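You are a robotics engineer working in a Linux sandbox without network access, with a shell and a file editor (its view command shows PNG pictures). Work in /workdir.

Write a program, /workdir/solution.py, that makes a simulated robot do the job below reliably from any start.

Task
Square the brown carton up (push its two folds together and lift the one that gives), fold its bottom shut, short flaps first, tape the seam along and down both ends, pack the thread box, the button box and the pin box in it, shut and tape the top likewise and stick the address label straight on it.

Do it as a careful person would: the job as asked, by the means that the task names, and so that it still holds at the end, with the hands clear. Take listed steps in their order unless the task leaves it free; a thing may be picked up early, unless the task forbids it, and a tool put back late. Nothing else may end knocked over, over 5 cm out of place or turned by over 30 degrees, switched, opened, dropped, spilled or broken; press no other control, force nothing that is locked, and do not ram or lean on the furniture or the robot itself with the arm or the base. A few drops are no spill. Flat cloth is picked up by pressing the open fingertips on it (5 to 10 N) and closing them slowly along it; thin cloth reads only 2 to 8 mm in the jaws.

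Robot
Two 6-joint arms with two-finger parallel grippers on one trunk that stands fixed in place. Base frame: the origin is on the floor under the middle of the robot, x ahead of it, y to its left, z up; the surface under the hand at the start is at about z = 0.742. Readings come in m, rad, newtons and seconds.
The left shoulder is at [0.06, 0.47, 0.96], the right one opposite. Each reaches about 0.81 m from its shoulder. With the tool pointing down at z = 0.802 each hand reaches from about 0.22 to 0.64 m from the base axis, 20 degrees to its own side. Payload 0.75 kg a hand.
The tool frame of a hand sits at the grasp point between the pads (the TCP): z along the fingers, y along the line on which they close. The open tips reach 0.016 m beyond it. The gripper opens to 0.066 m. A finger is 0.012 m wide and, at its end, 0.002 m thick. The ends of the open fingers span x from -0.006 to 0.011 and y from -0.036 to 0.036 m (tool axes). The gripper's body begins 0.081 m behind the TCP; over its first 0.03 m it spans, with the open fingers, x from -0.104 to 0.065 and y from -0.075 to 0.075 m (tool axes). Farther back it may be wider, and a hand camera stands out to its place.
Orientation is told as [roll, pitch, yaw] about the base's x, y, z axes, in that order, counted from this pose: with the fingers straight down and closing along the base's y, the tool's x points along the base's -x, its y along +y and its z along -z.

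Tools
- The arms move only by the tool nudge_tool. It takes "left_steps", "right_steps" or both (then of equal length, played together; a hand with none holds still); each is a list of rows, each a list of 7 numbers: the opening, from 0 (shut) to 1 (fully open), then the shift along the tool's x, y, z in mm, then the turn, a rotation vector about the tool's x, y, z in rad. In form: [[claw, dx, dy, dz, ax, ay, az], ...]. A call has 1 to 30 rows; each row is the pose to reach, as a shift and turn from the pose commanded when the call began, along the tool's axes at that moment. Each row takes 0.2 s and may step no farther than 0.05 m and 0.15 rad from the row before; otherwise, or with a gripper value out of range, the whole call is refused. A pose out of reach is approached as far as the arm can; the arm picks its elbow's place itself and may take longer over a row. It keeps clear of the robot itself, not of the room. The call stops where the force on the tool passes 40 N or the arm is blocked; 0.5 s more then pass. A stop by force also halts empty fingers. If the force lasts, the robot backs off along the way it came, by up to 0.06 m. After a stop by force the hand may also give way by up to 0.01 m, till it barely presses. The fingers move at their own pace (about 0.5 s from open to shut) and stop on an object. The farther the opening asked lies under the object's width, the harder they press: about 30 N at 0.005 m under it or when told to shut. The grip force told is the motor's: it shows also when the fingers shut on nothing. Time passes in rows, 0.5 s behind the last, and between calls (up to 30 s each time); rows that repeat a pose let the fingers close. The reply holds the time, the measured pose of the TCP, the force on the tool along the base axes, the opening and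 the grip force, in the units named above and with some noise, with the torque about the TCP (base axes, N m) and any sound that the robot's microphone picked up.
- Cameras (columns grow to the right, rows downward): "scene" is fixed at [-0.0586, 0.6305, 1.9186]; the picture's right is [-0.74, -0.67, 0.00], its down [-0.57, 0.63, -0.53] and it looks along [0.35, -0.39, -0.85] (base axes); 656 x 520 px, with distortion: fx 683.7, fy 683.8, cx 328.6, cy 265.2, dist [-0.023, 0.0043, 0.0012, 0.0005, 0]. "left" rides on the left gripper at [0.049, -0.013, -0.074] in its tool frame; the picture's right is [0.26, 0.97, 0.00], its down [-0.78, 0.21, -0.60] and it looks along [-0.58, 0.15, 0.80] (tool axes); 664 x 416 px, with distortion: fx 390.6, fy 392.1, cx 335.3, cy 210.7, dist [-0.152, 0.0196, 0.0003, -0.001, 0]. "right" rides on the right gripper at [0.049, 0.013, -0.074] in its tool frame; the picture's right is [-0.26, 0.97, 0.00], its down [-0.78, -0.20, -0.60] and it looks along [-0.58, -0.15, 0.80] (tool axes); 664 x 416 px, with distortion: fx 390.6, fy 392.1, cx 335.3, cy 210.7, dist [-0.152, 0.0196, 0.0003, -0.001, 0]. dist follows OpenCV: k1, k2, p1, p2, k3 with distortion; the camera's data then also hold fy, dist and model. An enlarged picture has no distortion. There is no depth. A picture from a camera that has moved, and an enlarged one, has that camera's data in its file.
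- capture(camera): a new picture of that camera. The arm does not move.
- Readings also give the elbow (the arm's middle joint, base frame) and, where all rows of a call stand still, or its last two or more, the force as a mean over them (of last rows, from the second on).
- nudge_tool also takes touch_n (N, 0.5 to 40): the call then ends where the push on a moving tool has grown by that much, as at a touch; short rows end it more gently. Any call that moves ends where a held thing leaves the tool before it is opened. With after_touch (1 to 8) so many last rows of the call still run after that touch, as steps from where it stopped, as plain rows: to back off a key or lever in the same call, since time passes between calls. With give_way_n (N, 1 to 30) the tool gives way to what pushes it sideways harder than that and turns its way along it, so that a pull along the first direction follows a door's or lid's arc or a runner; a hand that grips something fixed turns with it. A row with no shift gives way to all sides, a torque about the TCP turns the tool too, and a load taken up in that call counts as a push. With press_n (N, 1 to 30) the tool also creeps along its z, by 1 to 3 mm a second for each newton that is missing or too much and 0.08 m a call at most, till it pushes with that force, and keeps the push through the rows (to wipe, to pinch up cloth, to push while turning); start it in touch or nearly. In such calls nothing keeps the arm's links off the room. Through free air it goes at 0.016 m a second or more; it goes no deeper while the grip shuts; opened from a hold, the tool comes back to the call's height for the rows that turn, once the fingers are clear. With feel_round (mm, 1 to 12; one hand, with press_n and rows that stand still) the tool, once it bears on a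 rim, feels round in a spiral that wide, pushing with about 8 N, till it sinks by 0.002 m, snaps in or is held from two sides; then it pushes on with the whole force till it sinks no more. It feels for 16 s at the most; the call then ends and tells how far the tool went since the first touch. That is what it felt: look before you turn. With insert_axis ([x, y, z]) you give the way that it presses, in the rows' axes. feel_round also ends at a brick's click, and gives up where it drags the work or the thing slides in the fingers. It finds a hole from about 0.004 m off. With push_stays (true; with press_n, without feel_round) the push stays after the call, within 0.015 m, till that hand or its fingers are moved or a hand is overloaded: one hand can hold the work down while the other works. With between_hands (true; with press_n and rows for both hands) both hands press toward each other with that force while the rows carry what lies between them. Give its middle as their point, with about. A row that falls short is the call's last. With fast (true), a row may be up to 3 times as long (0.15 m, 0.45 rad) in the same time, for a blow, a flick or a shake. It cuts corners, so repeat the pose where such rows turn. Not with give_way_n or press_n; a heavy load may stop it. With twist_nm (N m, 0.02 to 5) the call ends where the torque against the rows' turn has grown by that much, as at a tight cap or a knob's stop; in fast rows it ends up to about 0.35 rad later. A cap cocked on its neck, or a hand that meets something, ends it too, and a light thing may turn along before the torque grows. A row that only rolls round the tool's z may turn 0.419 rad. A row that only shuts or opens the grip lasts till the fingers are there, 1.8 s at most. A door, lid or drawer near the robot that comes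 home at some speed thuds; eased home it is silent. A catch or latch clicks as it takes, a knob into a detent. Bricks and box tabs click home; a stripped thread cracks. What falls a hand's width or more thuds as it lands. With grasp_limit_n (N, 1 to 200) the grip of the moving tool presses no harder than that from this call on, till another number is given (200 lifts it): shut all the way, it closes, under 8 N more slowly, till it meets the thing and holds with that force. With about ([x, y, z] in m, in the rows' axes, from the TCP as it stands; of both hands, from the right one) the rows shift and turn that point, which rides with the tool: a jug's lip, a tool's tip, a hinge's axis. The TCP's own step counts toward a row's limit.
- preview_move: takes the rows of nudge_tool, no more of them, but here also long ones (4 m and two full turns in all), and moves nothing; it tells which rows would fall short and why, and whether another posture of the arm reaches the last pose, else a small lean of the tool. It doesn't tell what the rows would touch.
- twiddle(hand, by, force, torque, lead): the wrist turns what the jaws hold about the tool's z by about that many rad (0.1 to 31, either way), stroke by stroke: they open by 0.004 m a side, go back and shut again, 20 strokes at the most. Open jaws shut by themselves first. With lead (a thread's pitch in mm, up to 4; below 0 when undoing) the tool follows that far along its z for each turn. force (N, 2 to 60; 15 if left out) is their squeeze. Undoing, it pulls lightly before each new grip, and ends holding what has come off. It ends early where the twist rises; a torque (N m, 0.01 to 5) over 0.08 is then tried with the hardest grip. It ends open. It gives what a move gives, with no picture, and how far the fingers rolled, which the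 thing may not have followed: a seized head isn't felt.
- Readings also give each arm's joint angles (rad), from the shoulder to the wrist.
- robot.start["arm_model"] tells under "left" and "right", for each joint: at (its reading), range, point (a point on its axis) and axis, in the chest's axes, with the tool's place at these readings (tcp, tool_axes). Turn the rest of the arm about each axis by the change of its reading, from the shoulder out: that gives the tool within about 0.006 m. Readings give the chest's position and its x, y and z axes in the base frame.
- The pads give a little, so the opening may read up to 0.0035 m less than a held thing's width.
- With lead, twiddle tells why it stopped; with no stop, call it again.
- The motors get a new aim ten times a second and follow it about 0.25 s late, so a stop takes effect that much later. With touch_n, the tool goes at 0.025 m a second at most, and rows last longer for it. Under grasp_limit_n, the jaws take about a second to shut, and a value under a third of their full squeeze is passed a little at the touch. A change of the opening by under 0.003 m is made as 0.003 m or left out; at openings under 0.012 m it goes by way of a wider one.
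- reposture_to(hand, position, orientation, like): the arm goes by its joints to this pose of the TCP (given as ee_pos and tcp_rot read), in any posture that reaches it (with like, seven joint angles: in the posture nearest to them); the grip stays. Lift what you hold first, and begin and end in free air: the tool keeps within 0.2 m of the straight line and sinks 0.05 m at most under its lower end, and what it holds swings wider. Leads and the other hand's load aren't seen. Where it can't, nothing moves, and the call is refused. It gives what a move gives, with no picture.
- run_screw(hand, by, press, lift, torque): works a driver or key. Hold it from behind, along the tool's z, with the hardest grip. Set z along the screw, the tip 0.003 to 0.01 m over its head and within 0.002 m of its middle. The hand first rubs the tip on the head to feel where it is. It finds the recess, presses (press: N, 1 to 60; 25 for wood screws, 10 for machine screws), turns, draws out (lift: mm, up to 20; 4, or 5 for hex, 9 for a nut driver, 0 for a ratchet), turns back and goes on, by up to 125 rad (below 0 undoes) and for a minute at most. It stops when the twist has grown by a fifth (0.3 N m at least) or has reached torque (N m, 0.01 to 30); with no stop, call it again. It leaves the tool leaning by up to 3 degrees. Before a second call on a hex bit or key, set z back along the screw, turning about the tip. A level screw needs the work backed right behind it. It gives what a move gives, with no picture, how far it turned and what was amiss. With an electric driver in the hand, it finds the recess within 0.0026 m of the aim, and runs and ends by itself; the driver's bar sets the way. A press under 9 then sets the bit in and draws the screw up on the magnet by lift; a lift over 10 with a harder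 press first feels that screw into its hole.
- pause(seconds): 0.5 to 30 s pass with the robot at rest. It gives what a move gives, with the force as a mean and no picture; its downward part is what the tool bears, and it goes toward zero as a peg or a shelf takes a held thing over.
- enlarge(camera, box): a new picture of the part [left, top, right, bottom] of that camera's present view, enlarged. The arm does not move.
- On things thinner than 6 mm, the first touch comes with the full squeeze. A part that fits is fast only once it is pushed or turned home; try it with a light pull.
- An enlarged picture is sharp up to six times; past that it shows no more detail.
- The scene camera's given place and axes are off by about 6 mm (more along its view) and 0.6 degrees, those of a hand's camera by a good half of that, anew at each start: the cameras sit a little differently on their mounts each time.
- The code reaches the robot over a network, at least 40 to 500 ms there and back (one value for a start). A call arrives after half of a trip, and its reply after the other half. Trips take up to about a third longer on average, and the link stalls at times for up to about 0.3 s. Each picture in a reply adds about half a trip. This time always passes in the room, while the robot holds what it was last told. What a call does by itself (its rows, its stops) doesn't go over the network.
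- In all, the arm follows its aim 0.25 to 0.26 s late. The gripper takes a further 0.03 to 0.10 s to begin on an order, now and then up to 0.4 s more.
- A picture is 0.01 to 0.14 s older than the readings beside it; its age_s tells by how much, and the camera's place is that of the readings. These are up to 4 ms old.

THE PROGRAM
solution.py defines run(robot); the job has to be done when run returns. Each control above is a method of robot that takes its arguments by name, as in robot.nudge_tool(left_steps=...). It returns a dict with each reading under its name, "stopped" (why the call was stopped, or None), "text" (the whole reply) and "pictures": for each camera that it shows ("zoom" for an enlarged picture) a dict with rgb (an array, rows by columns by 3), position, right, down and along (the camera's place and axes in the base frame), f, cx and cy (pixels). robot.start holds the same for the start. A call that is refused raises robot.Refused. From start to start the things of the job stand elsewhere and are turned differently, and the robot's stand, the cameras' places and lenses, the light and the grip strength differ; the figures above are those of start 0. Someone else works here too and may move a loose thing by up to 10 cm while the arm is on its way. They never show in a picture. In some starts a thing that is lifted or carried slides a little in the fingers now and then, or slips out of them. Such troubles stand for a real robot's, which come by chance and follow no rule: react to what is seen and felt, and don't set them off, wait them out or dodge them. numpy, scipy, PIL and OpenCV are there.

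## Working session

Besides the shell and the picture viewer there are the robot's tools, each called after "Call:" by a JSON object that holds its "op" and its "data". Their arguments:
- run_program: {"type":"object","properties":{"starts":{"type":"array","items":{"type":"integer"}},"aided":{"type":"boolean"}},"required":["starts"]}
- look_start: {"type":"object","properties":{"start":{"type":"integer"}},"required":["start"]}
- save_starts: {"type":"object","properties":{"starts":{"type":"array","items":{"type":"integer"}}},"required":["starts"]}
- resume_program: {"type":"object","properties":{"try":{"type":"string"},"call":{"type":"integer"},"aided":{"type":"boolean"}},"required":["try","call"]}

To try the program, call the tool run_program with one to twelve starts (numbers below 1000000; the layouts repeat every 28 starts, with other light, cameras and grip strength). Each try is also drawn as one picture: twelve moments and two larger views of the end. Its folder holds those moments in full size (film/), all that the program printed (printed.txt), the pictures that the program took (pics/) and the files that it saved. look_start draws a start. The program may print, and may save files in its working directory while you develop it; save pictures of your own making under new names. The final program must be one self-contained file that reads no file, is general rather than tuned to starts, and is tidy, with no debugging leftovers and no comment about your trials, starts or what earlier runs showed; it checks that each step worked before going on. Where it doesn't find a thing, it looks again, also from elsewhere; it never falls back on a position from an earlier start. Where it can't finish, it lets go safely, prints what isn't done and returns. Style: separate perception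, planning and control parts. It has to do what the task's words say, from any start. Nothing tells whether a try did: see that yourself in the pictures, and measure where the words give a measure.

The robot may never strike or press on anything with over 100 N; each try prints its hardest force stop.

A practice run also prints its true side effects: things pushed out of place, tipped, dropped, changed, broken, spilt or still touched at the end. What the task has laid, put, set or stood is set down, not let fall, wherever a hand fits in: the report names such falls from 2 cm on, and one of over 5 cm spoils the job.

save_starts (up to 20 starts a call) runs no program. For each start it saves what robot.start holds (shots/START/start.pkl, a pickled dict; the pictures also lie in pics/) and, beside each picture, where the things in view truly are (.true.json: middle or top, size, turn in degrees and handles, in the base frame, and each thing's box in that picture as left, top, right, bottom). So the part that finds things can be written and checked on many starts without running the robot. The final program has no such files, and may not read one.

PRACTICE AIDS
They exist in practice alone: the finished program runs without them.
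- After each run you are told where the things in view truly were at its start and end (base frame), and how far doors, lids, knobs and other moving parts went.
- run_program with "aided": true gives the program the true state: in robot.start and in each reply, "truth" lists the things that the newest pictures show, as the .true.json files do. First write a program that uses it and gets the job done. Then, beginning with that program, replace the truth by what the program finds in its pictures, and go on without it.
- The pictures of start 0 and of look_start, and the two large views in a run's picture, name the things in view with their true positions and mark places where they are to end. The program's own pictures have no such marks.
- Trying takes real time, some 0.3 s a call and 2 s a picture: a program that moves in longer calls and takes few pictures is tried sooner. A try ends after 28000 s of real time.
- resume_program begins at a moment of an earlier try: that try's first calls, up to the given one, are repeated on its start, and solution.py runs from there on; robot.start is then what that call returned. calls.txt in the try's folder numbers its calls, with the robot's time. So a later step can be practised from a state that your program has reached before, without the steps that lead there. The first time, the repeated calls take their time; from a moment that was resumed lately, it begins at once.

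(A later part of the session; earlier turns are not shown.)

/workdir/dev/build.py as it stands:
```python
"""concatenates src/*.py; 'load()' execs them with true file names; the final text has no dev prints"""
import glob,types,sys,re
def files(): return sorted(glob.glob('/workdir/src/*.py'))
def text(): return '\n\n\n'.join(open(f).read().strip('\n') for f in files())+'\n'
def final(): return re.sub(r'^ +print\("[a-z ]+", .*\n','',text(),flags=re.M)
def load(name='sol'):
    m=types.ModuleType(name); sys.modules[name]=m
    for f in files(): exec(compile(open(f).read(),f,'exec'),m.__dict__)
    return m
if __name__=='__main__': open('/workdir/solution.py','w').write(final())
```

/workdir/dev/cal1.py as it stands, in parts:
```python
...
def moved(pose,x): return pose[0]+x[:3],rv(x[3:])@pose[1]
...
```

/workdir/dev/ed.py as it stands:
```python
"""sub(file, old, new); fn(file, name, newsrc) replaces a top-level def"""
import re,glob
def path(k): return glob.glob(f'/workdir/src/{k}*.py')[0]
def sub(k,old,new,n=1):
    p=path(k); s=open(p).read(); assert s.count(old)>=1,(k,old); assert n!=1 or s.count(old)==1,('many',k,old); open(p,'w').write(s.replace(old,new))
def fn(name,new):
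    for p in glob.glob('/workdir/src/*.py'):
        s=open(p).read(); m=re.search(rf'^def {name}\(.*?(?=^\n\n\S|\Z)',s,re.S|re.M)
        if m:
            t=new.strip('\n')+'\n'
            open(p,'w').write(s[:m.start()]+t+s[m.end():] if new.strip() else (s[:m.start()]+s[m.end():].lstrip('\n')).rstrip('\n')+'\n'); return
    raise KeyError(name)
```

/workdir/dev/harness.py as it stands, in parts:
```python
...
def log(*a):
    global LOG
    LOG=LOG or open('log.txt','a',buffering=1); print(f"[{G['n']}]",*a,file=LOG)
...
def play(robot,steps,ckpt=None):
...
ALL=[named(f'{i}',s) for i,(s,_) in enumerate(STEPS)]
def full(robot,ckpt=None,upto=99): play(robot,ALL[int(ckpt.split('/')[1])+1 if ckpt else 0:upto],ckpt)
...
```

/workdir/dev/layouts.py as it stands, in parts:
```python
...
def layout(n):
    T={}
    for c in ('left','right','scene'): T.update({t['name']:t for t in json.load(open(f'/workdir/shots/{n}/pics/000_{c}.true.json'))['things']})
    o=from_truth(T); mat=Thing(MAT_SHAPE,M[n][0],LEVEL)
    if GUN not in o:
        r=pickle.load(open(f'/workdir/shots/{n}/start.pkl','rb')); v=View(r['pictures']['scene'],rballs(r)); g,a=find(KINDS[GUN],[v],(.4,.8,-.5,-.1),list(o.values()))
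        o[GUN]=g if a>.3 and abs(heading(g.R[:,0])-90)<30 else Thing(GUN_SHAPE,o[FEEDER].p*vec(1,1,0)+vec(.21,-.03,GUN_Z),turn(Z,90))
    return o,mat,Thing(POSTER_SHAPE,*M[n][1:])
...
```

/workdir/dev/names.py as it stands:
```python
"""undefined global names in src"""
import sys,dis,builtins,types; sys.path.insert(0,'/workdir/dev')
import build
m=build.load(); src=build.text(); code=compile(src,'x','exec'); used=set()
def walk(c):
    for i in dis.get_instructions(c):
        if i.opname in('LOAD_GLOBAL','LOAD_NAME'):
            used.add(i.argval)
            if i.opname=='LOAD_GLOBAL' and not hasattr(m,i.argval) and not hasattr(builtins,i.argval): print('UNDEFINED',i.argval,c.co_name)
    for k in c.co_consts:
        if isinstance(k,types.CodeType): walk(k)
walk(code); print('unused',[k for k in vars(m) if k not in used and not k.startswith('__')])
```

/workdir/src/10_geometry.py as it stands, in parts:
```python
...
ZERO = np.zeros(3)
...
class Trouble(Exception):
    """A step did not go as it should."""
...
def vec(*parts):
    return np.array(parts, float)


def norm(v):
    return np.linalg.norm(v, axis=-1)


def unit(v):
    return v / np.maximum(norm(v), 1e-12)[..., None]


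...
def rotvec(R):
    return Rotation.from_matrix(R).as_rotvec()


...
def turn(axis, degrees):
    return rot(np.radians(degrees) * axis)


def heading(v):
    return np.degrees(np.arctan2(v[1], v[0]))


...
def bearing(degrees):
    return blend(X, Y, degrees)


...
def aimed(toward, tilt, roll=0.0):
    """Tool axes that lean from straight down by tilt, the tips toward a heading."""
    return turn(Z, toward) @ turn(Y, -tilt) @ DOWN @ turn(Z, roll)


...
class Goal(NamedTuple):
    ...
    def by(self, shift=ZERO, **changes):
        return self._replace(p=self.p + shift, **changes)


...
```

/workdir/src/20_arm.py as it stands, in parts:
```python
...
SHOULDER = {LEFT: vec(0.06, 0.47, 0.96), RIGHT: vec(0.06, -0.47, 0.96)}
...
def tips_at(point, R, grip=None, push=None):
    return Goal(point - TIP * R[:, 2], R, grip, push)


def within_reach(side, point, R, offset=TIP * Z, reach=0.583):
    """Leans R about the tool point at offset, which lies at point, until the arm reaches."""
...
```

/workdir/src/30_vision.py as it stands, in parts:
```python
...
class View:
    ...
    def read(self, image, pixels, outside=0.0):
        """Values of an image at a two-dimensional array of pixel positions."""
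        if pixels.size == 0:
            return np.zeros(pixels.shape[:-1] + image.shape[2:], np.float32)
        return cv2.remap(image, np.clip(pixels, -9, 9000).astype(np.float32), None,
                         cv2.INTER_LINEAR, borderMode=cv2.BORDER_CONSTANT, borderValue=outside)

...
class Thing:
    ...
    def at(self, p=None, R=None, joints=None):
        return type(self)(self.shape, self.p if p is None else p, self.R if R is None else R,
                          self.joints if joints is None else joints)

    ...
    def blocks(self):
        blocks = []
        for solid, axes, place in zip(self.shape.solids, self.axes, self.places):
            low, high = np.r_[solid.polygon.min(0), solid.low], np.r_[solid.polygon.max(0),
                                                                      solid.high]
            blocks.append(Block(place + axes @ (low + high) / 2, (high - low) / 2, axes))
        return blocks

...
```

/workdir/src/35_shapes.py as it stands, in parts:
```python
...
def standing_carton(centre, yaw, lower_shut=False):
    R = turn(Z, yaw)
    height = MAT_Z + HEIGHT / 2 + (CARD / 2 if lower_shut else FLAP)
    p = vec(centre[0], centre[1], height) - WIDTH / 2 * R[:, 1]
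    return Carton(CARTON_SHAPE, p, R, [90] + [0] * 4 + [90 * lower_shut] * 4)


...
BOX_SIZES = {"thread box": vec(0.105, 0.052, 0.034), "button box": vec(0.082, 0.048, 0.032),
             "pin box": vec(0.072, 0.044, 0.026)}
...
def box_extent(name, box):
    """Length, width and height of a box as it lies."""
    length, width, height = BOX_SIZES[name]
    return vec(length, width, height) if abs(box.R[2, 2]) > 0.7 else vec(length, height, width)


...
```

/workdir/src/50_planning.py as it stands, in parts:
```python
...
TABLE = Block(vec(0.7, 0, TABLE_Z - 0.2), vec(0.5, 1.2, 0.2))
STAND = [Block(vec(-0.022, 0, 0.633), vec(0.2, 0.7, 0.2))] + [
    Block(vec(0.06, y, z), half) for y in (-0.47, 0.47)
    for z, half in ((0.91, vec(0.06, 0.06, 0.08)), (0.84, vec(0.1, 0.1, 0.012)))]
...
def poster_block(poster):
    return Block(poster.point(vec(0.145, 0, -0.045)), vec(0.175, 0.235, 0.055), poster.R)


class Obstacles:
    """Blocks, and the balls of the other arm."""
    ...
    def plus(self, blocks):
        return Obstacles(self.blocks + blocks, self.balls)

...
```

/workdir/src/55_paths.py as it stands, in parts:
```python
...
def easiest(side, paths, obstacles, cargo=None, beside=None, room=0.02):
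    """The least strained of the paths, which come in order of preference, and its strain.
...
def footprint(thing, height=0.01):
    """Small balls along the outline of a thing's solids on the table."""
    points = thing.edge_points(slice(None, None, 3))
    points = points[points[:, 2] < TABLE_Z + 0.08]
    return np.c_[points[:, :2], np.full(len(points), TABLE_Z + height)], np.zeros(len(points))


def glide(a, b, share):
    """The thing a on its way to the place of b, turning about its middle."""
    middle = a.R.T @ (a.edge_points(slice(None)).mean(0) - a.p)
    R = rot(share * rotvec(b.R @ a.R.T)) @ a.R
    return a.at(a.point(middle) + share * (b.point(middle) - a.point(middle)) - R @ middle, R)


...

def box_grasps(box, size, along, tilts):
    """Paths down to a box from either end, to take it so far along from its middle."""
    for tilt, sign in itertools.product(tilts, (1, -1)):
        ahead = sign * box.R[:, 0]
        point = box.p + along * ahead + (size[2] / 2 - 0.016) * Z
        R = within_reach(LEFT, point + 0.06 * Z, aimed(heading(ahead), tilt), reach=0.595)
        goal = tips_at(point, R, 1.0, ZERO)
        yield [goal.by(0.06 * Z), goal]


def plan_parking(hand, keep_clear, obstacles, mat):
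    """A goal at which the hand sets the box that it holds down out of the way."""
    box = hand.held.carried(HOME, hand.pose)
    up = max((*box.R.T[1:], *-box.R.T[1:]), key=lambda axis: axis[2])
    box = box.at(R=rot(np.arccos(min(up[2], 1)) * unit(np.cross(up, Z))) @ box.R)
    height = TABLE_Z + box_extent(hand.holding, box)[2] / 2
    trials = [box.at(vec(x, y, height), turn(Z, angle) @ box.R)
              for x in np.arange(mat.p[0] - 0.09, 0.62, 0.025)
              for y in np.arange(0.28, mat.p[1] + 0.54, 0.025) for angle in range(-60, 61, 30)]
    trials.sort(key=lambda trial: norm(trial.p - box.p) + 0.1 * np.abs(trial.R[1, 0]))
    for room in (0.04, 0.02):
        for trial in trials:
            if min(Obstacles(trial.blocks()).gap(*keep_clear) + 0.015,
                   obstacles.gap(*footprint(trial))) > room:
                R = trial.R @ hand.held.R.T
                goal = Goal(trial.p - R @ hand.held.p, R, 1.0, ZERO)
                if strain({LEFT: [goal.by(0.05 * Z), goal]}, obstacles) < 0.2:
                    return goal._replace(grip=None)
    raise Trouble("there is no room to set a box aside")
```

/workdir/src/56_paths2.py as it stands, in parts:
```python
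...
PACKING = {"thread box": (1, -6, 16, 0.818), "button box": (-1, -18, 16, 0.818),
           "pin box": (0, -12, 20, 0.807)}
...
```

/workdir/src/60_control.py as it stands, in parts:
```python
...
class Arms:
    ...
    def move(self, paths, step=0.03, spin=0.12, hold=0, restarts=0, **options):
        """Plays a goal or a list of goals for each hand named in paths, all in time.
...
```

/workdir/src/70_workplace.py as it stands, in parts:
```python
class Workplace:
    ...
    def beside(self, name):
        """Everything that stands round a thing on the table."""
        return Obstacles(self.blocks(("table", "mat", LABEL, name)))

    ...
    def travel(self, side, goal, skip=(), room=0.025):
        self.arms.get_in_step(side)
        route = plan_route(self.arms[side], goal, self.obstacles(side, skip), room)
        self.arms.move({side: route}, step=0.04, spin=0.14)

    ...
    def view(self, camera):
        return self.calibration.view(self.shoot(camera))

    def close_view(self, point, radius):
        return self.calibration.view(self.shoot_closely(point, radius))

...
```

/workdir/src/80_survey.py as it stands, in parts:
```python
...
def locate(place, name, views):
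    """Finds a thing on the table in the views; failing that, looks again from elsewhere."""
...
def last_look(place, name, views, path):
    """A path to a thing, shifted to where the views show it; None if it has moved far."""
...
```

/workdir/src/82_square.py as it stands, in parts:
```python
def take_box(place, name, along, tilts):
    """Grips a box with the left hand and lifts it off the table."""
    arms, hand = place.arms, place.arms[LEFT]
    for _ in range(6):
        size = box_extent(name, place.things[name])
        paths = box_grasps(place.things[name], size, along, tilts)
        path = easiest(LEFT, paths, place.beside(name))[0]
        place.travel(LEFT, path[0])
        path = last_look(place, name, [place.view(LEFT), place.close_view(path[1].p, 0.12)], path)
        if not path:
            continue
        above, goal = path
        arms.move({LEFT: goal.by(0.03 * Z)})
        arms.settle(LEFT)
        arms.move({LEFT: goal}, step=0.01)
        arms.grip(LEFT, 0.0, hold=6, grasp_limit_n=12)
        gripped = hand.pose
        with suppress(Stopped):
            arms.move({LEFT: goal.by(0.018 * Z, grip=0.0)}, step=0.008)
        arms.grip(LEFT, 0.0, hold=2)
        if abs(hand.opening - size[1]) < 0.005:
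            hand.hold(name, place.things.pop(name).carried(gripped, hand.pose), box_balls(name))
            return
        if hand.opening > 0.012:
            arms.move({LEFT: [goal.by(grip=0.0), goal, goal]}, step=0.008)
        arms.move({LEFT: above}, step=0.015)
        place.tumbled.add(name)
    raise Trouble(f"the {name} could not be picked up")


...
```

View /workdir/runs/110_start136/film.png

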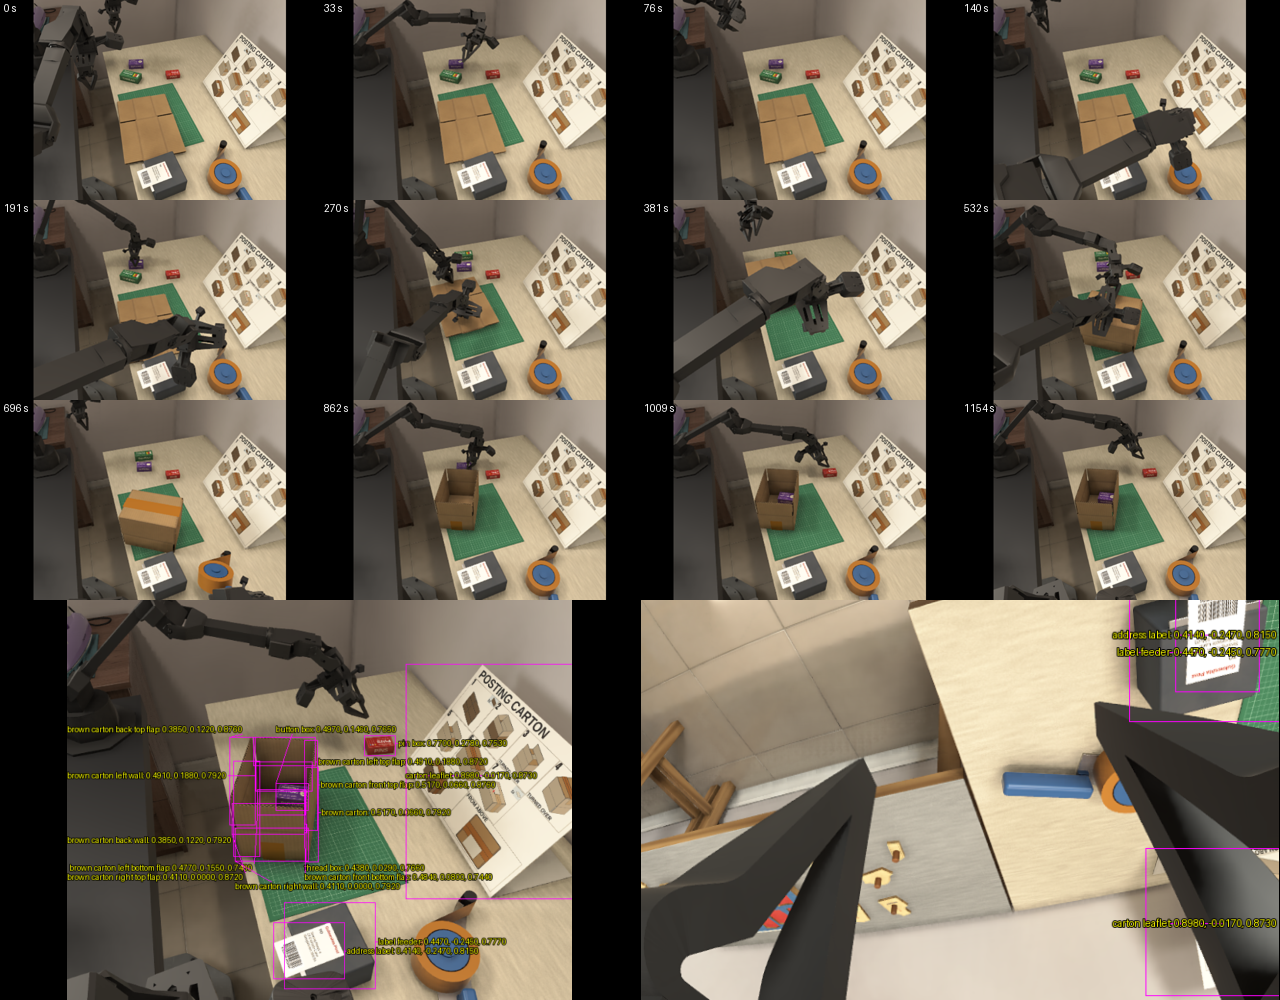

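```bash
cd /workdir; grep -n "def within_reach" -A16 src/*.py | cut -d- -f3-; grep -n "def aimed" -A8 src/10_geometry.py;  grep -n "def tips_at" -A5 src/*.py | cut -d- -f3-; grep -n "^PACKING" -A3 src/*.py; grep -n "HAND_LENGTH =\|^TIP\|TIP," src/20_arm.py; sed -n 37,45p src/55_paths.py; grep -n "def plan_slide" -B22 -A26 src/55_paths.py | cut -d- -f2-;  sed -n 1,40p dev/dry.py; grep -n "def footprint" -A8 src/55_paths.py; grep -n "def box_extent" -A8 src/*.py | cut -d- -f3-; grep -n "def glide" -A8 src/*.py | cut -d- -f3-
```

```text
src/20_arm.py:128:def within_reach(side, point, R, offset=TIP * Z, reach=0.583):
    """Leans R about the tool point at offset, which lies at point, until the arm reaches."""
    for _ in range(60):
        back = -R @ (offset + HAND_LENGTH * Z)
        wrist = point + back - SHOULDER[side]
        if norm(wrist) <= reach:
            break
        R = rot(0.015 * unit(np.cross(wrist, back))) @ R
    return R
102:def aimed(toward, tilt, roll=0.0):
103-    """Tool axes that lean from straight down by tilt, the tips toward a heading."""
104-    return turn(Z, toward) @ turn(Y, -tilt) @ DOWN @ turn(Z, roll)
105-
106-
107-def ramp(x, start, end):
108-    return np.clip((x - start) / (end - start), 0, 1)
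109-
110-
src/20_arm.py:124:def tips_at(point, R, grip=None, push=None):
    return Goal(point - TIP * R[:, 2], R, grip, push)


def within_reach(side, point, R, offset=TIP * Z, reach=0.583):
    """Leans R about the tool point at offset, which lies at point, until the arm reaches."""
src/56_paths2.py:259:PACKING = {"thread box": (1, -6, 16, 0.818), "button box": (-1, -18, 16, 0.818),
src/56_paths2.py-260-           "pin box": (0, -12, 20, 0.807)}
src/56_paths2.py-261-FLOOR_Z = MAT_Z + 2 * CARD
src/56_paths2.py-262-
15:TIP = 0.016
            best, least = path, cost
    return best, least


def footprint(thing, height=0.01):
    """Small balls along the outline of a thing's solids on the table."""
    points = thing.edge_points(slice(None, None, 3))
    points = points[points[:, 2] < TABLE_Z + 0.08]
    return np.c_[points[:, :2], np.full(len(points), TABLE_Z + height)], np.zeros(len(points))
def plan_flat_place(carton, fixed, mat):
    """A place for the flat carton, not far from where it lies, at which it can be squared up."""
    trials = [lying_carton(x, y, yaw) for x in np.arange(0.36, 0.57, 0.02)
              for y in np.arange(0.04, 0.27, 0.02) for yaw in range(-110, -59, 10)]

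    def effort(trial):
        return (0.5 * norm(trial.p - carton.p) + 0.1 * norm(rotvec(trial.R @ carton.R.T))
                + 0.3 * np.abs(trial.u[0]))

    best, least = None, np.inf
    for trial in sorted(trials, key=effort):
        if effort(trial) >= least:
            break
        cost = effort(trial) + flat_place_cost(trial, fixed, mat)
        if cost < least and min(fixed.gap(*footprint(glide(carton, trial, share)))
                                for share in (0.25, 0.5, 0.75)) > 0.004:
            best, least = trial, cost
    if best is None:
        raise Trouble("there is no room to square the carton up")
    return best


168:def plan_slide(carton, target, obstacles, press):
    """Paths on which both hands slide the flat carton all or part of the way; where it gets to."""
    spots = [vec(s, 0.008, w) for s in np.linspace(-0.07, 0.21, 8)
             for w in (0, -0.04, 0.04, -0.085, 0.085)]
    pairs = sorted(itertools.permutations(range(len(spots)), 2),
                   key=lambda pair: -min(norm(spots[pair[0]] - spots[pair[1]]), 0.25)
                   + abs(spots[pair[0]][2]) + abs(spots[pair[1]][2]))
    for part in (1, 0.6, 0.4, 0.25):
        stages = [glide(carton, target, part * share) for share in np.linspace(0, 1, 5)]
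        paths = {}
        for side, (index, spot) in itertools.product(SIDES, enumerate(spots)):
            points = [stage.point(spot) for stage in stages]
            path = [tips_at(point, aimed(heading(point - SHOULDER[side]), 22), 0.0, -press * Z)
                    for point in points]
            if strain({side: path}, obstacles) < 0.3:
                paths[side, index] = path
        for left, right in pairs:
            if ((LEFT, left) in paths and (RIGHT, right) in paths
                    and norm(spots[left] - spots[right]) > 0.17):
                pair = {LEFT: paths[LEFT, left], RIGHT: paths[RIGHT, right]}
                if strain(pair, obstacles) < 0.6:
                    return pair, stages[-1]
    raise Trouble("the hands cannot get at the flat carton")


def room_needed(carton, target):
    """Balls that cover where the flat carton slides and where the left hand works on it."""
"""dry run of the whole job with perfect perception and arms: python3 dev/dry.py N.."""
import sys,traceback; sys.path.insert(0,'/workdir/dev')
from layouts import *
import sol
OUT=[]; sol.print=lambda *a:OUT.append(' '.join(map(str,a))) if str(a[0])[:4] in('Tryi','Stop') else None
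class R:
    class Refused(Exception): pass
S={}
def caller():
    return next(f.name for f in traceback.extract_stack()[::-1] if '/src/8' in f.filename or '/src/9' in f.filename)
def _send(s,rows,options):
    P=S['place']; S['calls']+=1
    for side,row in rows.items():
        H=s[side]; last=row[-1]; G=[c.goal for c in row]
        q=joint_path(side,np.array([g.p for g in G]),np.array([g.R for g in G]),H.read_q)
        qs=joint_path(side,np.array([c.p for c in row]),np.array([c.R for c in row]),H.read_q)
        if joint_room(qs).min()<0: OUT.append(f'sent out of reach {side} {caller()}')
        b=Chain(side,q).balls(max(g.grip for g in G),H.cargo); O=s[OTHER[side]]
        for name,bl in [('stand',STAND),('poster',[P.fixtures['poster']])]+[(k,t.blocks()) for k,t in P.things.items() if k not in('mat',CARTON,LABEL)]:
            gap=Obstacles(bl).gap(*b).min(); who=caller()
            if gap<(0.002 if name not in('stand','poster') else -.004) and not (name==GUN and 'gun' in who or name in BOX_SIZES and 'box' in who or name==FEEDER and who=='take_label'): S['hit'][(who,side[0],name)]=min(gap,S['hit'].get((who,side[0],name),1))
        H.sent,H.aim,H.rubbing=last[:2],last.goal,last.rubbing; H.read_q=q[-1]; H.read=(last.goal.p+last.goal.push*vec(1,1,0)*.0002,last.goal.R); w=0
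        near=[k for k,t in P.things.items() if k in BOX_SIZES and norm(t.p-H.read[0])<.06]
        if H.holding in BOX_SIZES or near: w=BOX_SIZES[H.holding or near[0]][1]
        if H.holding==GUN or GUN in P.things and norm(P.things[GUN].point(GUN_GRASP)-H.read[0])<.02: w=.02
        H.opening=max(w,JAW*last.goal.grip)
    gap=gap_between(*[Chain(h,s[h].q).balls(s[h].aim.grip,s[h].cargo) for h in SIDES])
    if gap<-.006: S['hit'][(caller(),'arms')]=min(gap,S['hit'].get((caller(),'arms'),1))
Arms._send=_send; Arms.call=lambda s,*a,**k:None; Arms.get_in_step=lambda s,h:None
def feel(s,side,d): s.shift(side,.009*d); return s[side].pose[0]
Arms.feel=feel
Workplace.view=Workplace.close_view=lambda *a:None
sol.fit_gun_heading=sol.fit_held_label=lambda l,*a:(l,.8); sol.search_carton=sol.track_carton=lambda g,*a:(g[0],.8); sol.best_fit=lambda t,*a:(t[0],.8); sol.share_in_carton=lambda *a:1; sol.tape_marks=lambda *a:np.ones(10)
def dry(n):
    o,mat,poster=layout(n); r=R(); r.start=pickle.load(open(f'/workdir/shots/{n}/start.pkl','rb')); P=Workplace(r); S.update(place=P,calls=0,hit={}); OUT.clear(); t0=time.time()
    P.things.update(o,mat=mat); P.fixtures['poster']=poster_block(poster); del P.fixtures['clutter']; moved=[]
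    try:
        for step,name in STEPS[2:]: step(P)
    except Trouble as e: OUT.append(f'FAILED {name}: {e}')
    except Exception: OUT.append(traceback.format_exc()[-600:])
41:def footprint(thing, height=0.01):
42-    """Small balls along the outline of a thing's solids on the table."""
43-    points = thing.edge_points(slice(None, None, 3))
44-    points = points[points[:, 2] < TABLE_Z + 0.08]
45-    return np.c_[points[:, :2], np.full(len(points), TABLE_Z + height)], np.zeros(len(points))
46-
47-
48-def glide(a, b, share):
49-    """The thing a on its way to the place of b, turning about its middle."""
src/35_shapes.py:195:def box_extent(name, box):
    """Length, width and height of a box as it lies."""
    length, width, height = BOX_SIZES[name]
    return vec(length, width, height) if abs(box.R[2, 2]) > 0.7 else vec(length, height, width)


def tumbled_kinds(name):
    """The other ways in which a thing may come to lie: its height, pitch and roll."""
    ways = [(BOX_SIZES[name][1] / 2, 0, 90)] if name in BOX_SIZES else GUN_TUMBLED
src/55_paths.py:48:def glide(a, b, share):
    """The thing a on its way to the place of b, turning about its middle."""
    middle = a.R.T @ (a.edge_points(slice(None)).mean(0) - a.p)
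    R = rot(share * rotvec(b.R @ a.R.T)) @ a.R
    return a.at(a.point(middle) + share * (b.point(middle) - a.point(middle)) - R @ middle, R)


# ---- sliding, squaring and standing up the carton ----
```

```bash
cd /workdir; cat > dev/boxmap.py <<'E'
import sys; sys.path.insert(0,'/workdir/dev')
from layouts import *
def grasp(name,box,obst):
    along=BOX_SIZES[name][0]/2-0.018
    path,c=easiest(LEFT,box_grasps(box,BOX_SIZES[name],along,range(PACKING[name][1],22,4)),obst)
    R=path[1].R; return c, np.degrees(np.arcsin(R[2,1])), np.degrees(np.arctan2(abs(R[:,2]@box.R[:,0]),-R[2,2]))
for n in range(28):
    o,mat,poster=layout(n); obst=Obstacles(STAND+[poster_block(poster)])
    print(n,*[f"{k[:3]} r{norm((o[k].p-SHOULDER[LEFT])[:2]):.2f} c%.1f roll%3.0f tilt%3.0f |"%grasp(k,o[k],obst) for k in BOX_SIZES])
o,mat,poster=layout(24); obst=Obstacles(STAND+[poster_block(poster)])
for name in ('pin box','thread box'):
  print(name,'worst cost/roll/tilt over headings; rows x, cols y')
  for x in np.arange(0.22,0.8,0.06):
    s=f'{x:.2f} '
    for y in np.arange(0.16,0.68,0.1):
        g=np.abs([grasp(name,o[name].at(vec(x,y,o[name].p[2]),turn(Z,a)),obst) for a in range(0,180,30)]).max(0); s+=' %4.1f/%2.0f/%2.0f '%tuple(g)
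    print(s)
E
python3 dev/boxmap.py; grep -n "HAND_LENGTH" src/20_arm.py | head -2; sed -n 40,60p dev/dry.py
```

```text
0 thr r0.33 c0.0 roll  0 tilt  6 | but r0.49 c0.0 roll  0 tilt 18 | pin r0.27 c0.0 roll  0 tilt 12 |
1 thr r0.27 c0.0 roll  0 tilt  6 | but r0.37 c0.0 roll  0 tilt 18 | pin r0.50 c0.0 roll  0 tilt 12 |
2 thr r0.32 c0.0 roll  0 tilt  6 | but r0.52 c0.0 roll  0 tilt 18 | pin r0.41 c0.0 roll  0 tilt 12 |
3 thr r0.32 c0.0 roll  0 tilt  6 | but r0.55 c0.0 roll  0 tilt 18 | pin r0.30 c0.0 roll  0 tilt 12 |
4 thr r0.43 c0.0 roll  0 tilt  6 | but r0.48 c0.0 roll  0 tilt 18 | pin r0.57 c0.0 roll  0 tilt 12 |
5 thr r0.31 c0.0 roll  0 tilt  6 | but r0.47 c0.0 roll  0 tilt 18 | pin r0.35 c0.0 roll  0 tilt 12 |
6 thr r0.32 c0.0 roll  0 tilt  6 | but r0.50 c0.0 roll  0 tilt 18 | pin r0.25 c0.0 roll  0 tilt 12 |
7 thr r0.38 c0.0 roll  0 tilt  6 | but r0.57 c0.0 roll  0 tilt 18 | pin r0.48 c0.0 roll  0 tilt 12 |
8 thr r0.37 c0.0 roll  0 tilt  6 | but r0.56 c0.2 roll  1 tilt  0 | pin r0.53 c0.0 roll  0 tilt 12 |
9 thr r0.31 c0.0 roll  0 tilt  6 | but r0.50 c0.0 roll  0 tilt 18 | pin r0.39 c0.0 roll  0 tilt 12 |
10 thr r0.34 c0.0 roll  0 tilt  6 | but r0.49 c0.0 roll  0 tilt 18 | pin r0.24 c0.0 roll  0 tilt 12 |
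11 thr r0.29 c0.0 roll  0 tilt  6 | but r0.51 c0.0 roll  0 tilt 18 | pin r0.40 c0.0 roll  0 tilt 12 |
12 thr r0.39 c0.0 roll  0 tilt  6 | but r0.30 c0.0 roll  0 tilt 18 | pin r0.49 c0.0 roll  0 tilt 12 |
13 thr r0.34 c0.0 roll  0 tilt  6 | but r0.56 c0.0 roll  0 tilt 18 | pin r0.35 c0.0 roll  0 tilt 12 |
14 thr r0.27 c0.0 roll  0 tilt  6 | but r0.46 c0.0 roll  0 tilt 18 | pin r0.38 c0.0 roll  0 tilt 12 |
15 thr r0.39 c0.0 roll  0 tilt  6 | but r0.61 c0.0 roll  0 tilt 18 | pin r0.32 c0.0 roll  0 tilt 12 |
16 thr r0.26 c0.0 roll  0 tilt  6 | but r0.24 c0.0 roll  0 tilt 18 | pin r0.38 c0.0 roll  0 tilt 12 |
17 thr r0.29 c0.0 roll  0 tilt  6 | but r0.40 c0.0 roll  0 tilt 18 | pin r0.37 c0.0 roll  0 tilt 12 |
18 thr r0.45 c0.0 roll  0 tilt  6 | but r0.36 c0.0 roll  0 tilt 18 | pin r0.32 c0.0 roll  0 tilt 12 |
19 thr r0.46 c0.0 roll  0 tilt  6 | but r0.32 c0.0 roll  0 tilt 18 | pin r0.25 c0.0 roll  0 tilt 12 |
20 thr r0.38 c0.0 roll  0 tilt  6 | but r0.48 c0.0 roll  0 tilt 18 | pin r0.40 c0.0 roll  0 tilt 12 |
21 thr r0.55 c0.0 roll  0 tilt  6 | but r0.44 c0.0 roll  0 tilt 18 | pin r0.40 c0.0 roll  0 tilt 12 |
22 thr r0.30 c0.0 roll  0 tilt  6 | but r0.59 c0.0 roll  0 tilt 18 | pin r0.42 c0.0 roll  0 tilt 12 |
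23 thr r0.36 c0.0 roll  0 tilt  6 | but r0.43 c0.0 roll  0 tilt 18 | pin r0.34 c0.0 roll  0 tilt 12 |
24 thr r0.42 c0.0 roll  0 tilt  6 | but r0.45 c0.0 roll  0 tilt 18 | pin r0.64 c0.3 roll  0 tilt 12 |
25 thr r0.35 c0.0 roll  0 tilt  6 | but r0.58 c0.0 roll  0 tilt 18 | pin r0.46 c0.0 roll  0 tilt 12 |
26 thr r0.34 c0.0 roll  0 tilt  6 | but r0.51 c0.0 roll  0 tilt 18 | pin r0.47 c0.0 roll  0 tilt 12 |
27 thr r0.39 c0.0 roll  0 tilt  6 | but r0.49 c0.0 roll  0 tilt 18 | pin r0.24 c0.0 roll  0 tilt 12 |
pin box worst cost/roll/tilt over headings; rows x, cols y
0.22   4.6/ 0/12   4.6/ 0/12   4.6/ 0/12   4.6/ 0/12   4.6/ 0/12   4.6/ 0/12 
0.28   0.0/ 0/12   0.0/ 0/12   0.0/ 0/12   0.0/ 0/12   0.0/ 0/12   0.0/ 0/12 
0.34   0.0/ 0/12   0.0/ 0/12   0.0/ 0/12   0.0/ 0/12   0.0/ 0/12   0.0/ 0/12 
0.40   0.0/ 0/12   0.0/ 0/12   0.0/ 0/12   0.0/ 0/12   0.0/ 0/12   0.0/ 0/12 
0.46   0.0/ 0/12   0.0/ 0/12   0.0/ 0/12   0.0/ 0/12   0.0/ 0/12   0.0/ 0/12 
0.52   0.1/ 0/12   0.0/ 0/12   0.0/ 0/12   0.0/ 0/12   0.0/ 0/12   0.0/ 0/12 
0.58   0.3/ 5/12   0.1/ 0/12   0.0/ 0/12   0.0/ 0/12   0.0/ 0/12   0.0/ 0/12 
0.64   0.5/23/23   0.2/11/13   0.0/ 0/12   0.1/ 0/12   0.1/ 0/12   0.3/ 8/12 
0.70   1.1/33/28   0.6/25/19   0.4/15/15   0.4/14/18   0.3/13/15   0.5/19/18 
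0.76   3.8/50/46   1.5/37/34   1.0/30/27   1.3/30/36   0.9/31/26   1.5/34/32 
thread box worst cost/roll/tilt over headings; rows x, cols y
0.22   4.6/ 0/ 6   4.6/ 0/ 6   4.6/ 0/ 6   4.6/ 0/ 6   4.6/ 0/ 6   4.3/ 0/ 6 
0.28   0.0/ 0/ 6   0.0/ 0/ 6   0.0/ 0/ 6   0.0/ 0/ 6   0.0/ 0/ 6   0.0/ 0/ 6 
0.34   0.0/ 0/ 6   0.0/ 0/ 6   0.0/ 0/ 6   0.0/ 0/ 6   0.0/ 0/ 6   0.0/ 0/ 6 
0.40   0.0/ 0/ 6   0.0/ 0/ 6   0.0/ 0/ 6   0.0/ 0/ 6   0.0/ 0/ 6   0.0/ 0/ 6 
0.46   0.0/ 0/ 6   0.0/ 0/ 6   0.0/ 0/ 6   0.0/ 0/ 6   0.0/ 0/ 6   0.0/ 0/ 6 
0.52   0.1/ 0/ 6   0.0/ 0/ 6   0.0/ 0/ 6   0.0/ 0/ 6   0.0/ 0/ 6   0.0/ 0/ 6 
0.58   0.2/ 5/14   0.1/ 1/ 6   0.0/ 0/ 6   0.0/ 0/ 6   0.0/ 0/ 6   0.1/ 1/ 6 
0.64   0.5/20/28   0.2/ 6/ 6   0.0/ 0/ 6   0.1/ 0/ 7   0.1/ 2/ 8   0.1/10/ 6 
0.70   1.2/32/23   0.4/21/14   0.2/15/ 8   0.3/14/23   0.4/18/24   0.3/19/13 
0.76   3.0/51/40   1.2/37/29   0.7/31/23   1.4/31/41   0.6/31/22   1.0/36/28 
8:UPPER_ARM, FOREARM, HAND_LENGTH, UPPER_ARM_BEND = 0.3058, 0.3, 0.2, 0.196
34:        self.p = self.wrist + HAND_LENGTH * self.R[..., 2]
    except Exception: OUT.append(traceback.format_exc()[-600:])
    print(n,f"{S['calls']} calls {time.time()-t0:.0f}s",{' '.join(k):round(v*1000) for k,v in S['hit'].items()},*dict.fromkeys(OUT),flush=True)
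if __name__=='__main__':
    for n in sys.argv[1:]: dry(int(n))
```

```bash
cd /workdir; python3 - <<'E'
import sys; sys.path.insert(0,'dev')
from ed import *
fn('box_grasps','''
def box_grasps(box, size, along, tilts):
    """Paths down to a box from either end, to take it so far along from its middle."""
    for tilt, sign in itertools.product(tilts, (1, -1)):
        ahead = sign * box.R[:, 0]
        point = box.p + along * ahead + (size[2] / 2 - 0.016) * Z
        square = aimed(heading(ahead), tilt)
        R = within_reach(LEFT, point + 0.06 * Z, square, reach=0.595)
        if norm(rotvec(R @ square.T)) < np.radians(12):
            goal = tips_at(point, R, 1.0, ZERO)
            yield [goal.by(0.06 * Z), goal]


def box_drags(top, shift):
    """Paths on which the left hand's shut tips press on the top of a box and slide it."""
    for swing, roll in itertools.product((0, 60, -60, 120, -120), (0, -90)):
        R = aimed(heading(top - SHOULDER[LEFT]) + swing, 20, roll)
        goal = tips_at(top, within_reach(LEFT, top, R, reach=0.59), 0.0, ZERO)
        yield [goal.by(0.05 * Z), goal.by(0.01 * Z), goal.by(push=-6 * Z),
               goal.by(shift, push=-6 * Z), goal.by(shift), goal.by(shift + 0.05 * Z)]


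def parking_spots(mat):
    return itertools.product(np.arange(mat.p[0] - 0.09, 0.62, 0.025),
                             np.arange(0.28, mat.p[1] + 0.54, 0.025))


def plan_box_drag(box, height, grasp_cost, obstacles, mat):
    """A path that slides a box to the nearest place where it is easy to take, if there is one."""
    trials = [box.at(vec(x, y, box.p[2])) for x, y in parking_spots(mat)]
    for trial in sorted(trials, key=lambda trial: norm(trial.p - box.p))[:80]:
        gap = min(obstacles.gap(*footprint(glide(box, trial, share))) for share in (0.3, 0.6, 1))
        if gap > 0.005 and grasp_cost(trial) < 0.2:
            path, cost = easiest(LEFT, box_drags(box.p + height / 2 * Z, trial.p - box.p),
                                 obstacles.plus([TABLE]), room=0.008)
            if cost < 1:
                return path
    return None
''')
sub('55','''    trials = [box.at(vec(x, y, height), turn(Z, angle) @ box.R)
              for x in np.arange(mat.p[0] - 0.09, 0.62, 0.025)
              for y in np.arange(0.28, mat.p[1] + 0.54, 0.025) for angle in range(-60, 61, 30)]
''','''    trials = [box.at(vec(x, y, height), turn(Z, angle) @ box.R)
              for x, y in parking_spots(mat) for angle in range(-60, 61, 30)]
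''')
sub('82','''def take_box(place, name, along, tilts):
    """Grips a box with the left hand and lifts it off the table."""
    arms, hand = place.arms, place.arms[LEFT]
    for _ in range(6):
        size = box_extent(name, place.things[name])
        paths = box_grasps(place.things[name], size, along, tilts)
        path = easiest(LEFT, paths, place.beside(name))[0]
        place.travel(LEFT, path[0])
        path = last_look(place, name, [place.view(LEFT), place.close_view(path[1].p, 0.12)], path)
        if not path:
''','''def reach_for_box(place, name, path):
    """Takes the left hand to the start of a path; gives that, unless the box has moved."""
    place.travel(LEFT, path[0])
    return last_look(place, name, [place.view(LEFT), place.close_view(path[1].p, 0.12)], path)


def drag_box(place, name, path):
    path = reach_for_box(place, name, path)
    if path:
        place.arms.move({LEFT: path[1:]}, step=0.008)
        box = place.things[name]
        place.things[name] = box.at(box.p + path[-1].p - path[0].p)


def come_above_box(place, name, size, along, tilts):
    """Gives the path down to a box; None if that has moved or had to be dragged within reach."""
    box, obstacles = place.things[name], place.beside(name)

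    def grasp(box):
        return easiest(LEFT, box_grasps(box, size, along, tilts), obstacles)

    path, cost = grasp(box)
    print("box cost", name, round(cost, 2))
    drag = cost > 1 and plan_box_drag(box, size[2], lambda trial: grasp(trial)[1], obstacles,
                                      place.things["mat"])
    if drag:
        drag_box(place, name, drag)
        return None
    if path is None:
        raise Trouble(f"the {name} is out of reach")
    return reach_for_box(place, name, path)


def take_box(place, name, along, tilts):
    """Grips a box with the left hand and lifts it off the table."""
    arms, hand = place.arms, place.arms[LEFT]
    for _ in range(8):
        size = box_extent(name, place.things[name])
        path = come_above_box(place, name, size, along, tilts)
        if not path:
''')
E
python3 dev/names.py
cat > dev/dragmap.py <<'E'
import sys; sys.path.insert(0,'/workdir/dev')
from layouts import *
o,mat,poster=layout(int(sys.argv[1])); obst=Obstacles(STAND+[poster_block(poster)]+standing_carton((0.45,0.09),-113,True).blocks())
print('mat',mat.p)
for name in ('pin box','thread box'):
  size=BOX_SIZES[name]
  def grasp(box): return easiest(LEFT,box_grasps(box,size,size[0]/2-0.018,range(PACKING[name][1],22,4)),obst)
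  for x in (0.22,0.25,0.4,0.64,0.68,0.72,0.75,0.78,0.81):
    s=f'{x:.2f} '
    for y in np.arange(0.2,0.68,0.08):
        for a in (0,45,90,135):
            b=o[name].at(vec(x,y,o[name].p[2]),turn(Z,a))
            if obst.gap(*footprint(b))<0: s+='#'; continue
            p,c=grasp(b)
            if c<=1: s+='.'; continue
            t=time.time(); d=plan_box_drag(b,size[2],lambda t:grasp(t)[1],obst,mat)
            s+=('!' if p is None else '?') if d is None else str(min(9,int(norm(d[-1].p-d[0].p)/.025)))
        s+='  '
    print(s,flush=True)
E
export OMP_NUM_THREADS=1; time python3 dev/dragmap.py 24
```

```text
unused ['run']
mat [0.5214 0.0597 0.742 ]
0.22 ..9.  ..8.  ..8.  ..8.  ..8.  ..8.  
0.25 ....  ....  ....  ....  ....  ....  
0.40 ????  ....  ....  ....  ....  ....  
0.64 ....  ....  ....  ....  ....  ....  
0.68 .44.  ....  ....  ....  ....  ....  
0.72 5555  .44.  .44.  ..4.  ..4.  ..44  
0.75 9999  5555  5555  5555  5555  5555  
0.78 ##!#  9999  6666  6666  6666  6666  
0.81 ####  !!!!  !!!!  !!!!  !!!!  !!!!  
0.22 ##9#  ##8#  ##8#  ##8#  ##8#  ##8#  
0.25 ....  ....  ....  ....  ....  ....  
0.40 ?##?  ....  ....  ....  ....  ....  
0.64 ....  ....  ....  ....  ....  ....  
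0.68 .44.  ..2.  ....  ....  ....  ....  
0.72 5555  .444  .44.  ..4.  ..4.  ..44  
0.75 6666  5555  5555  5555  5555  5555  
0.78 ##!#  6666  6666  6666  6666  6666  
0.81 ####  !!##  !!!!  9999  !!!!  !!!!  
real	1m20.073s
user	1m20.000s
sys	0m0.032s
```

```bash
cd /workdir; sed -i "s/if str(a\[0\])\[:4\] in('Tryi','Stop') else None/if str(a[0])[:4] in('Tryi','Stop') or a[0]=='box cost' and a[2]>.3 else None/" dev/dry.py; cat > solution.py <<'E'
import sys; sys.path.insert(0,'/workdir/dev')
from harness import *
def drags(place):
    for name in BOX_SIZES:
        for d in (0.12*bearing(-5),None,None):
            box=place.things[name]; size=box_extent(name,box); obst=place.beside(name)
            if d is not None:
                ok=[s for s in (l*unit((box.p-SHOULDER[LEFT])*vec(1,1,0))@turn(Z,a) for l in (.2,.16,.12,.08) for a in (0,20,-20,40,-40)) if min(obst.gap(*footprint(box.at(box.p+f*s))) for f in (.3,.6,1))>.01 and norm((box.p+s-SHOULDER[LEFT])[:2])<.745 and (box.p+s)[1]<.6]
                if not ok: break
                top=box.p+size[2]/2*Z
                def paths():
                    for path in box_drags(top+ok[0],-ok[0]): yield [path[-1],path[-1].by(-.04*Z),path[3],path[2],path[2].by(push=ZERO),path[0]]
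                path,c=easiest(LEFT,paths(),obst.plus([TABLE]),room=.008); log('push out',name,ok[0].round(3),c)
                if c>1.5: break
                drag_box(place,name,path); want=place.things[name].p; locate(place,name,[place.view(LEFT),place.close_view(want,.15)]); log('  now',place.things[name].p.round(3),'wanted',want.round(3))
            else:
                r=come_above_box(place,name,size,size[0]/2-.018,range(PACKING[name][1],22,4)); want=place.things[name].p
                locate(place,name,[place.view(LEFT),place.close_view(want,.15)]); log('  came',bool(r),place.things[name].p.round(3),'wanted',want.round(3),round(heading(place.things[name].R[:,0])))
def run(robot):
    if abs(robot.start['left_ee_pos'][0]-LX)<1e-4: full(robot)
    else: play(robot,ALL[:2]+[drags],None)
E
python3 - <<'E'
import pickle,glob,re
print(glob.glob('/workdir/runs/110_start136/*')); 
E
head -3 runs/110_start136/calls.txt; sed -n 60,92p dev/harness.py | cut -c1-220
```

```text
['/workdir/runs/110_start136/film', '/workdir/runs/110_start136/calls.txt', '/workdir/runs/110_start136/solution.py', '/workdir/runs/110_start136/printed.txt', '/workdir/runs/110_start136/pics', '/workdir/runs/110_start136/film.png']
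1 1.0 s reposture_to
2 4.5 s nudge_tool
3 5.9 s reposture_to
def play(robot,steps,ckpt=None):
    r=Proxy(robot); place=restore(ckpt,r) if ckpt else Workplace(r); G['place']=place
    if ckpt:
        was=[place.arms[h].read[0] for h in SIDES]; place.arms._note(robot.start)
        if max(norm(place.arms[h].read[0]-w) for h,w in zip(SIDES,was))>.012: log('REPLAY DIVERGED'); return
    for i,s in enumerate(steps):
        try: s(place)
        except Trouble as e: log('TROUBLE',s.__name__,e,[f'{f.name}:{f.lineno}' for f in traceback.extract_tb(e.__traceback__)][1:]); save(place,'trouble'); return
        except Exception: log(traceback.format_exc()[-1200:]); return
        save(place,G.get('names',{}).get(i,s.__name__))
def truth_things():
    import layouts; return layouts.from_truth(G['truth'])
def joints(tag=''):
    T=G.get('seen',{}); c=T.get('brown carton')
    log('   true',tag,' '.join(f"{''.join(w[0] if w!='back' else 'K' for w in n.split()[2:])}={t['now']:.0f}" for n,t in sorted(T.items()) if 'now' in t and 'carton' in n and abs(t['now'])>.9 and 'back wall' not in n),(c
def errors(place):
    T=G['truth']; o=''
    for k,n,off,da in ((CARTON,'brown carton',ZERO,0),(GUN,'blue tape gun',vec(.037,.0075,0),0),(FEEDER,'address label',ZERO,90),*((b,b,ZERO,0) for b in BOX_SIZES)):
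        if k in place.things and n in T:
            t=place.things[k]; o+=f" {k.split()[0]} {((t.p-vec(*T[n]['centre'])-turn(Z,T[n]['yaw'])@off)*1000).round().astype(int)[:2]}{wrap(heading(t.R[:,0])-T[n]['yaw']-da,KINDS[k].period):.0f}"
    log('   errors',o)

def true_carton():
    T=G['truth']; W=[vec(*T[k]['centre']) for k in ('brown carton','brown carton back wall') if k in T]; return (np.mean(W,0).round(3),T['brown carton']['yaw'])
_track=sol.track
def track(*a,**k):
    r=_track(*a,**k); joints(str(true_carton())); return r
sol.track=track
def named(name,f): g=lambda p:f(p); g.__name__=name; return g

def true_gun():
    t=G.get('seen',{}).get('blue tape gun'); return t
_roll=sol.roll
```

```bash
cd /workdir; python3 - <<'E'
s=open('solution.py').read()
s=s.replace("if abs(robot.start['left_ee_pos'][0]-LX)<1e-4: full(robot)","if any(t['name']=='pin box' and t['centre'][0]>.66 for t in robot.start['truth']): full(robot)")
open('solution.py','w').write(s); open('dev/sol_drag.py','w').write(s)
E
grep -n "truth" dev/harness.py | head -5 | cut -c1-200
```

```text
1:"""dev wrapper: logs, stores every shot with truth, checkpoints. solution.py: from harness import *; def run(robot): play(robot,[steps],ckpt)"""
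7:LOG=None; G=dict(n=0,truth={},t0=time.time(),place=None)
24:    def __init__(s,r): s.r=r; s.start=r.start; s.Refused=r.Refused; G['truth']={t['name']:t for t in r.start.get('truth',[])}
32:            if r.get('pictures'): G['seen']={t['name']:t for t in r.get('truth',[])}; G['truth'].update(G['seen'])
40:    with open('shots.pkl','ab') as f: dump(dict(n=G['n'],shot=sh._replace(picture=pic),truth=G.get('seen',{}),things=dict(s.things),hands={h:s.arms[h].pose for h in SIDES}),f)
```

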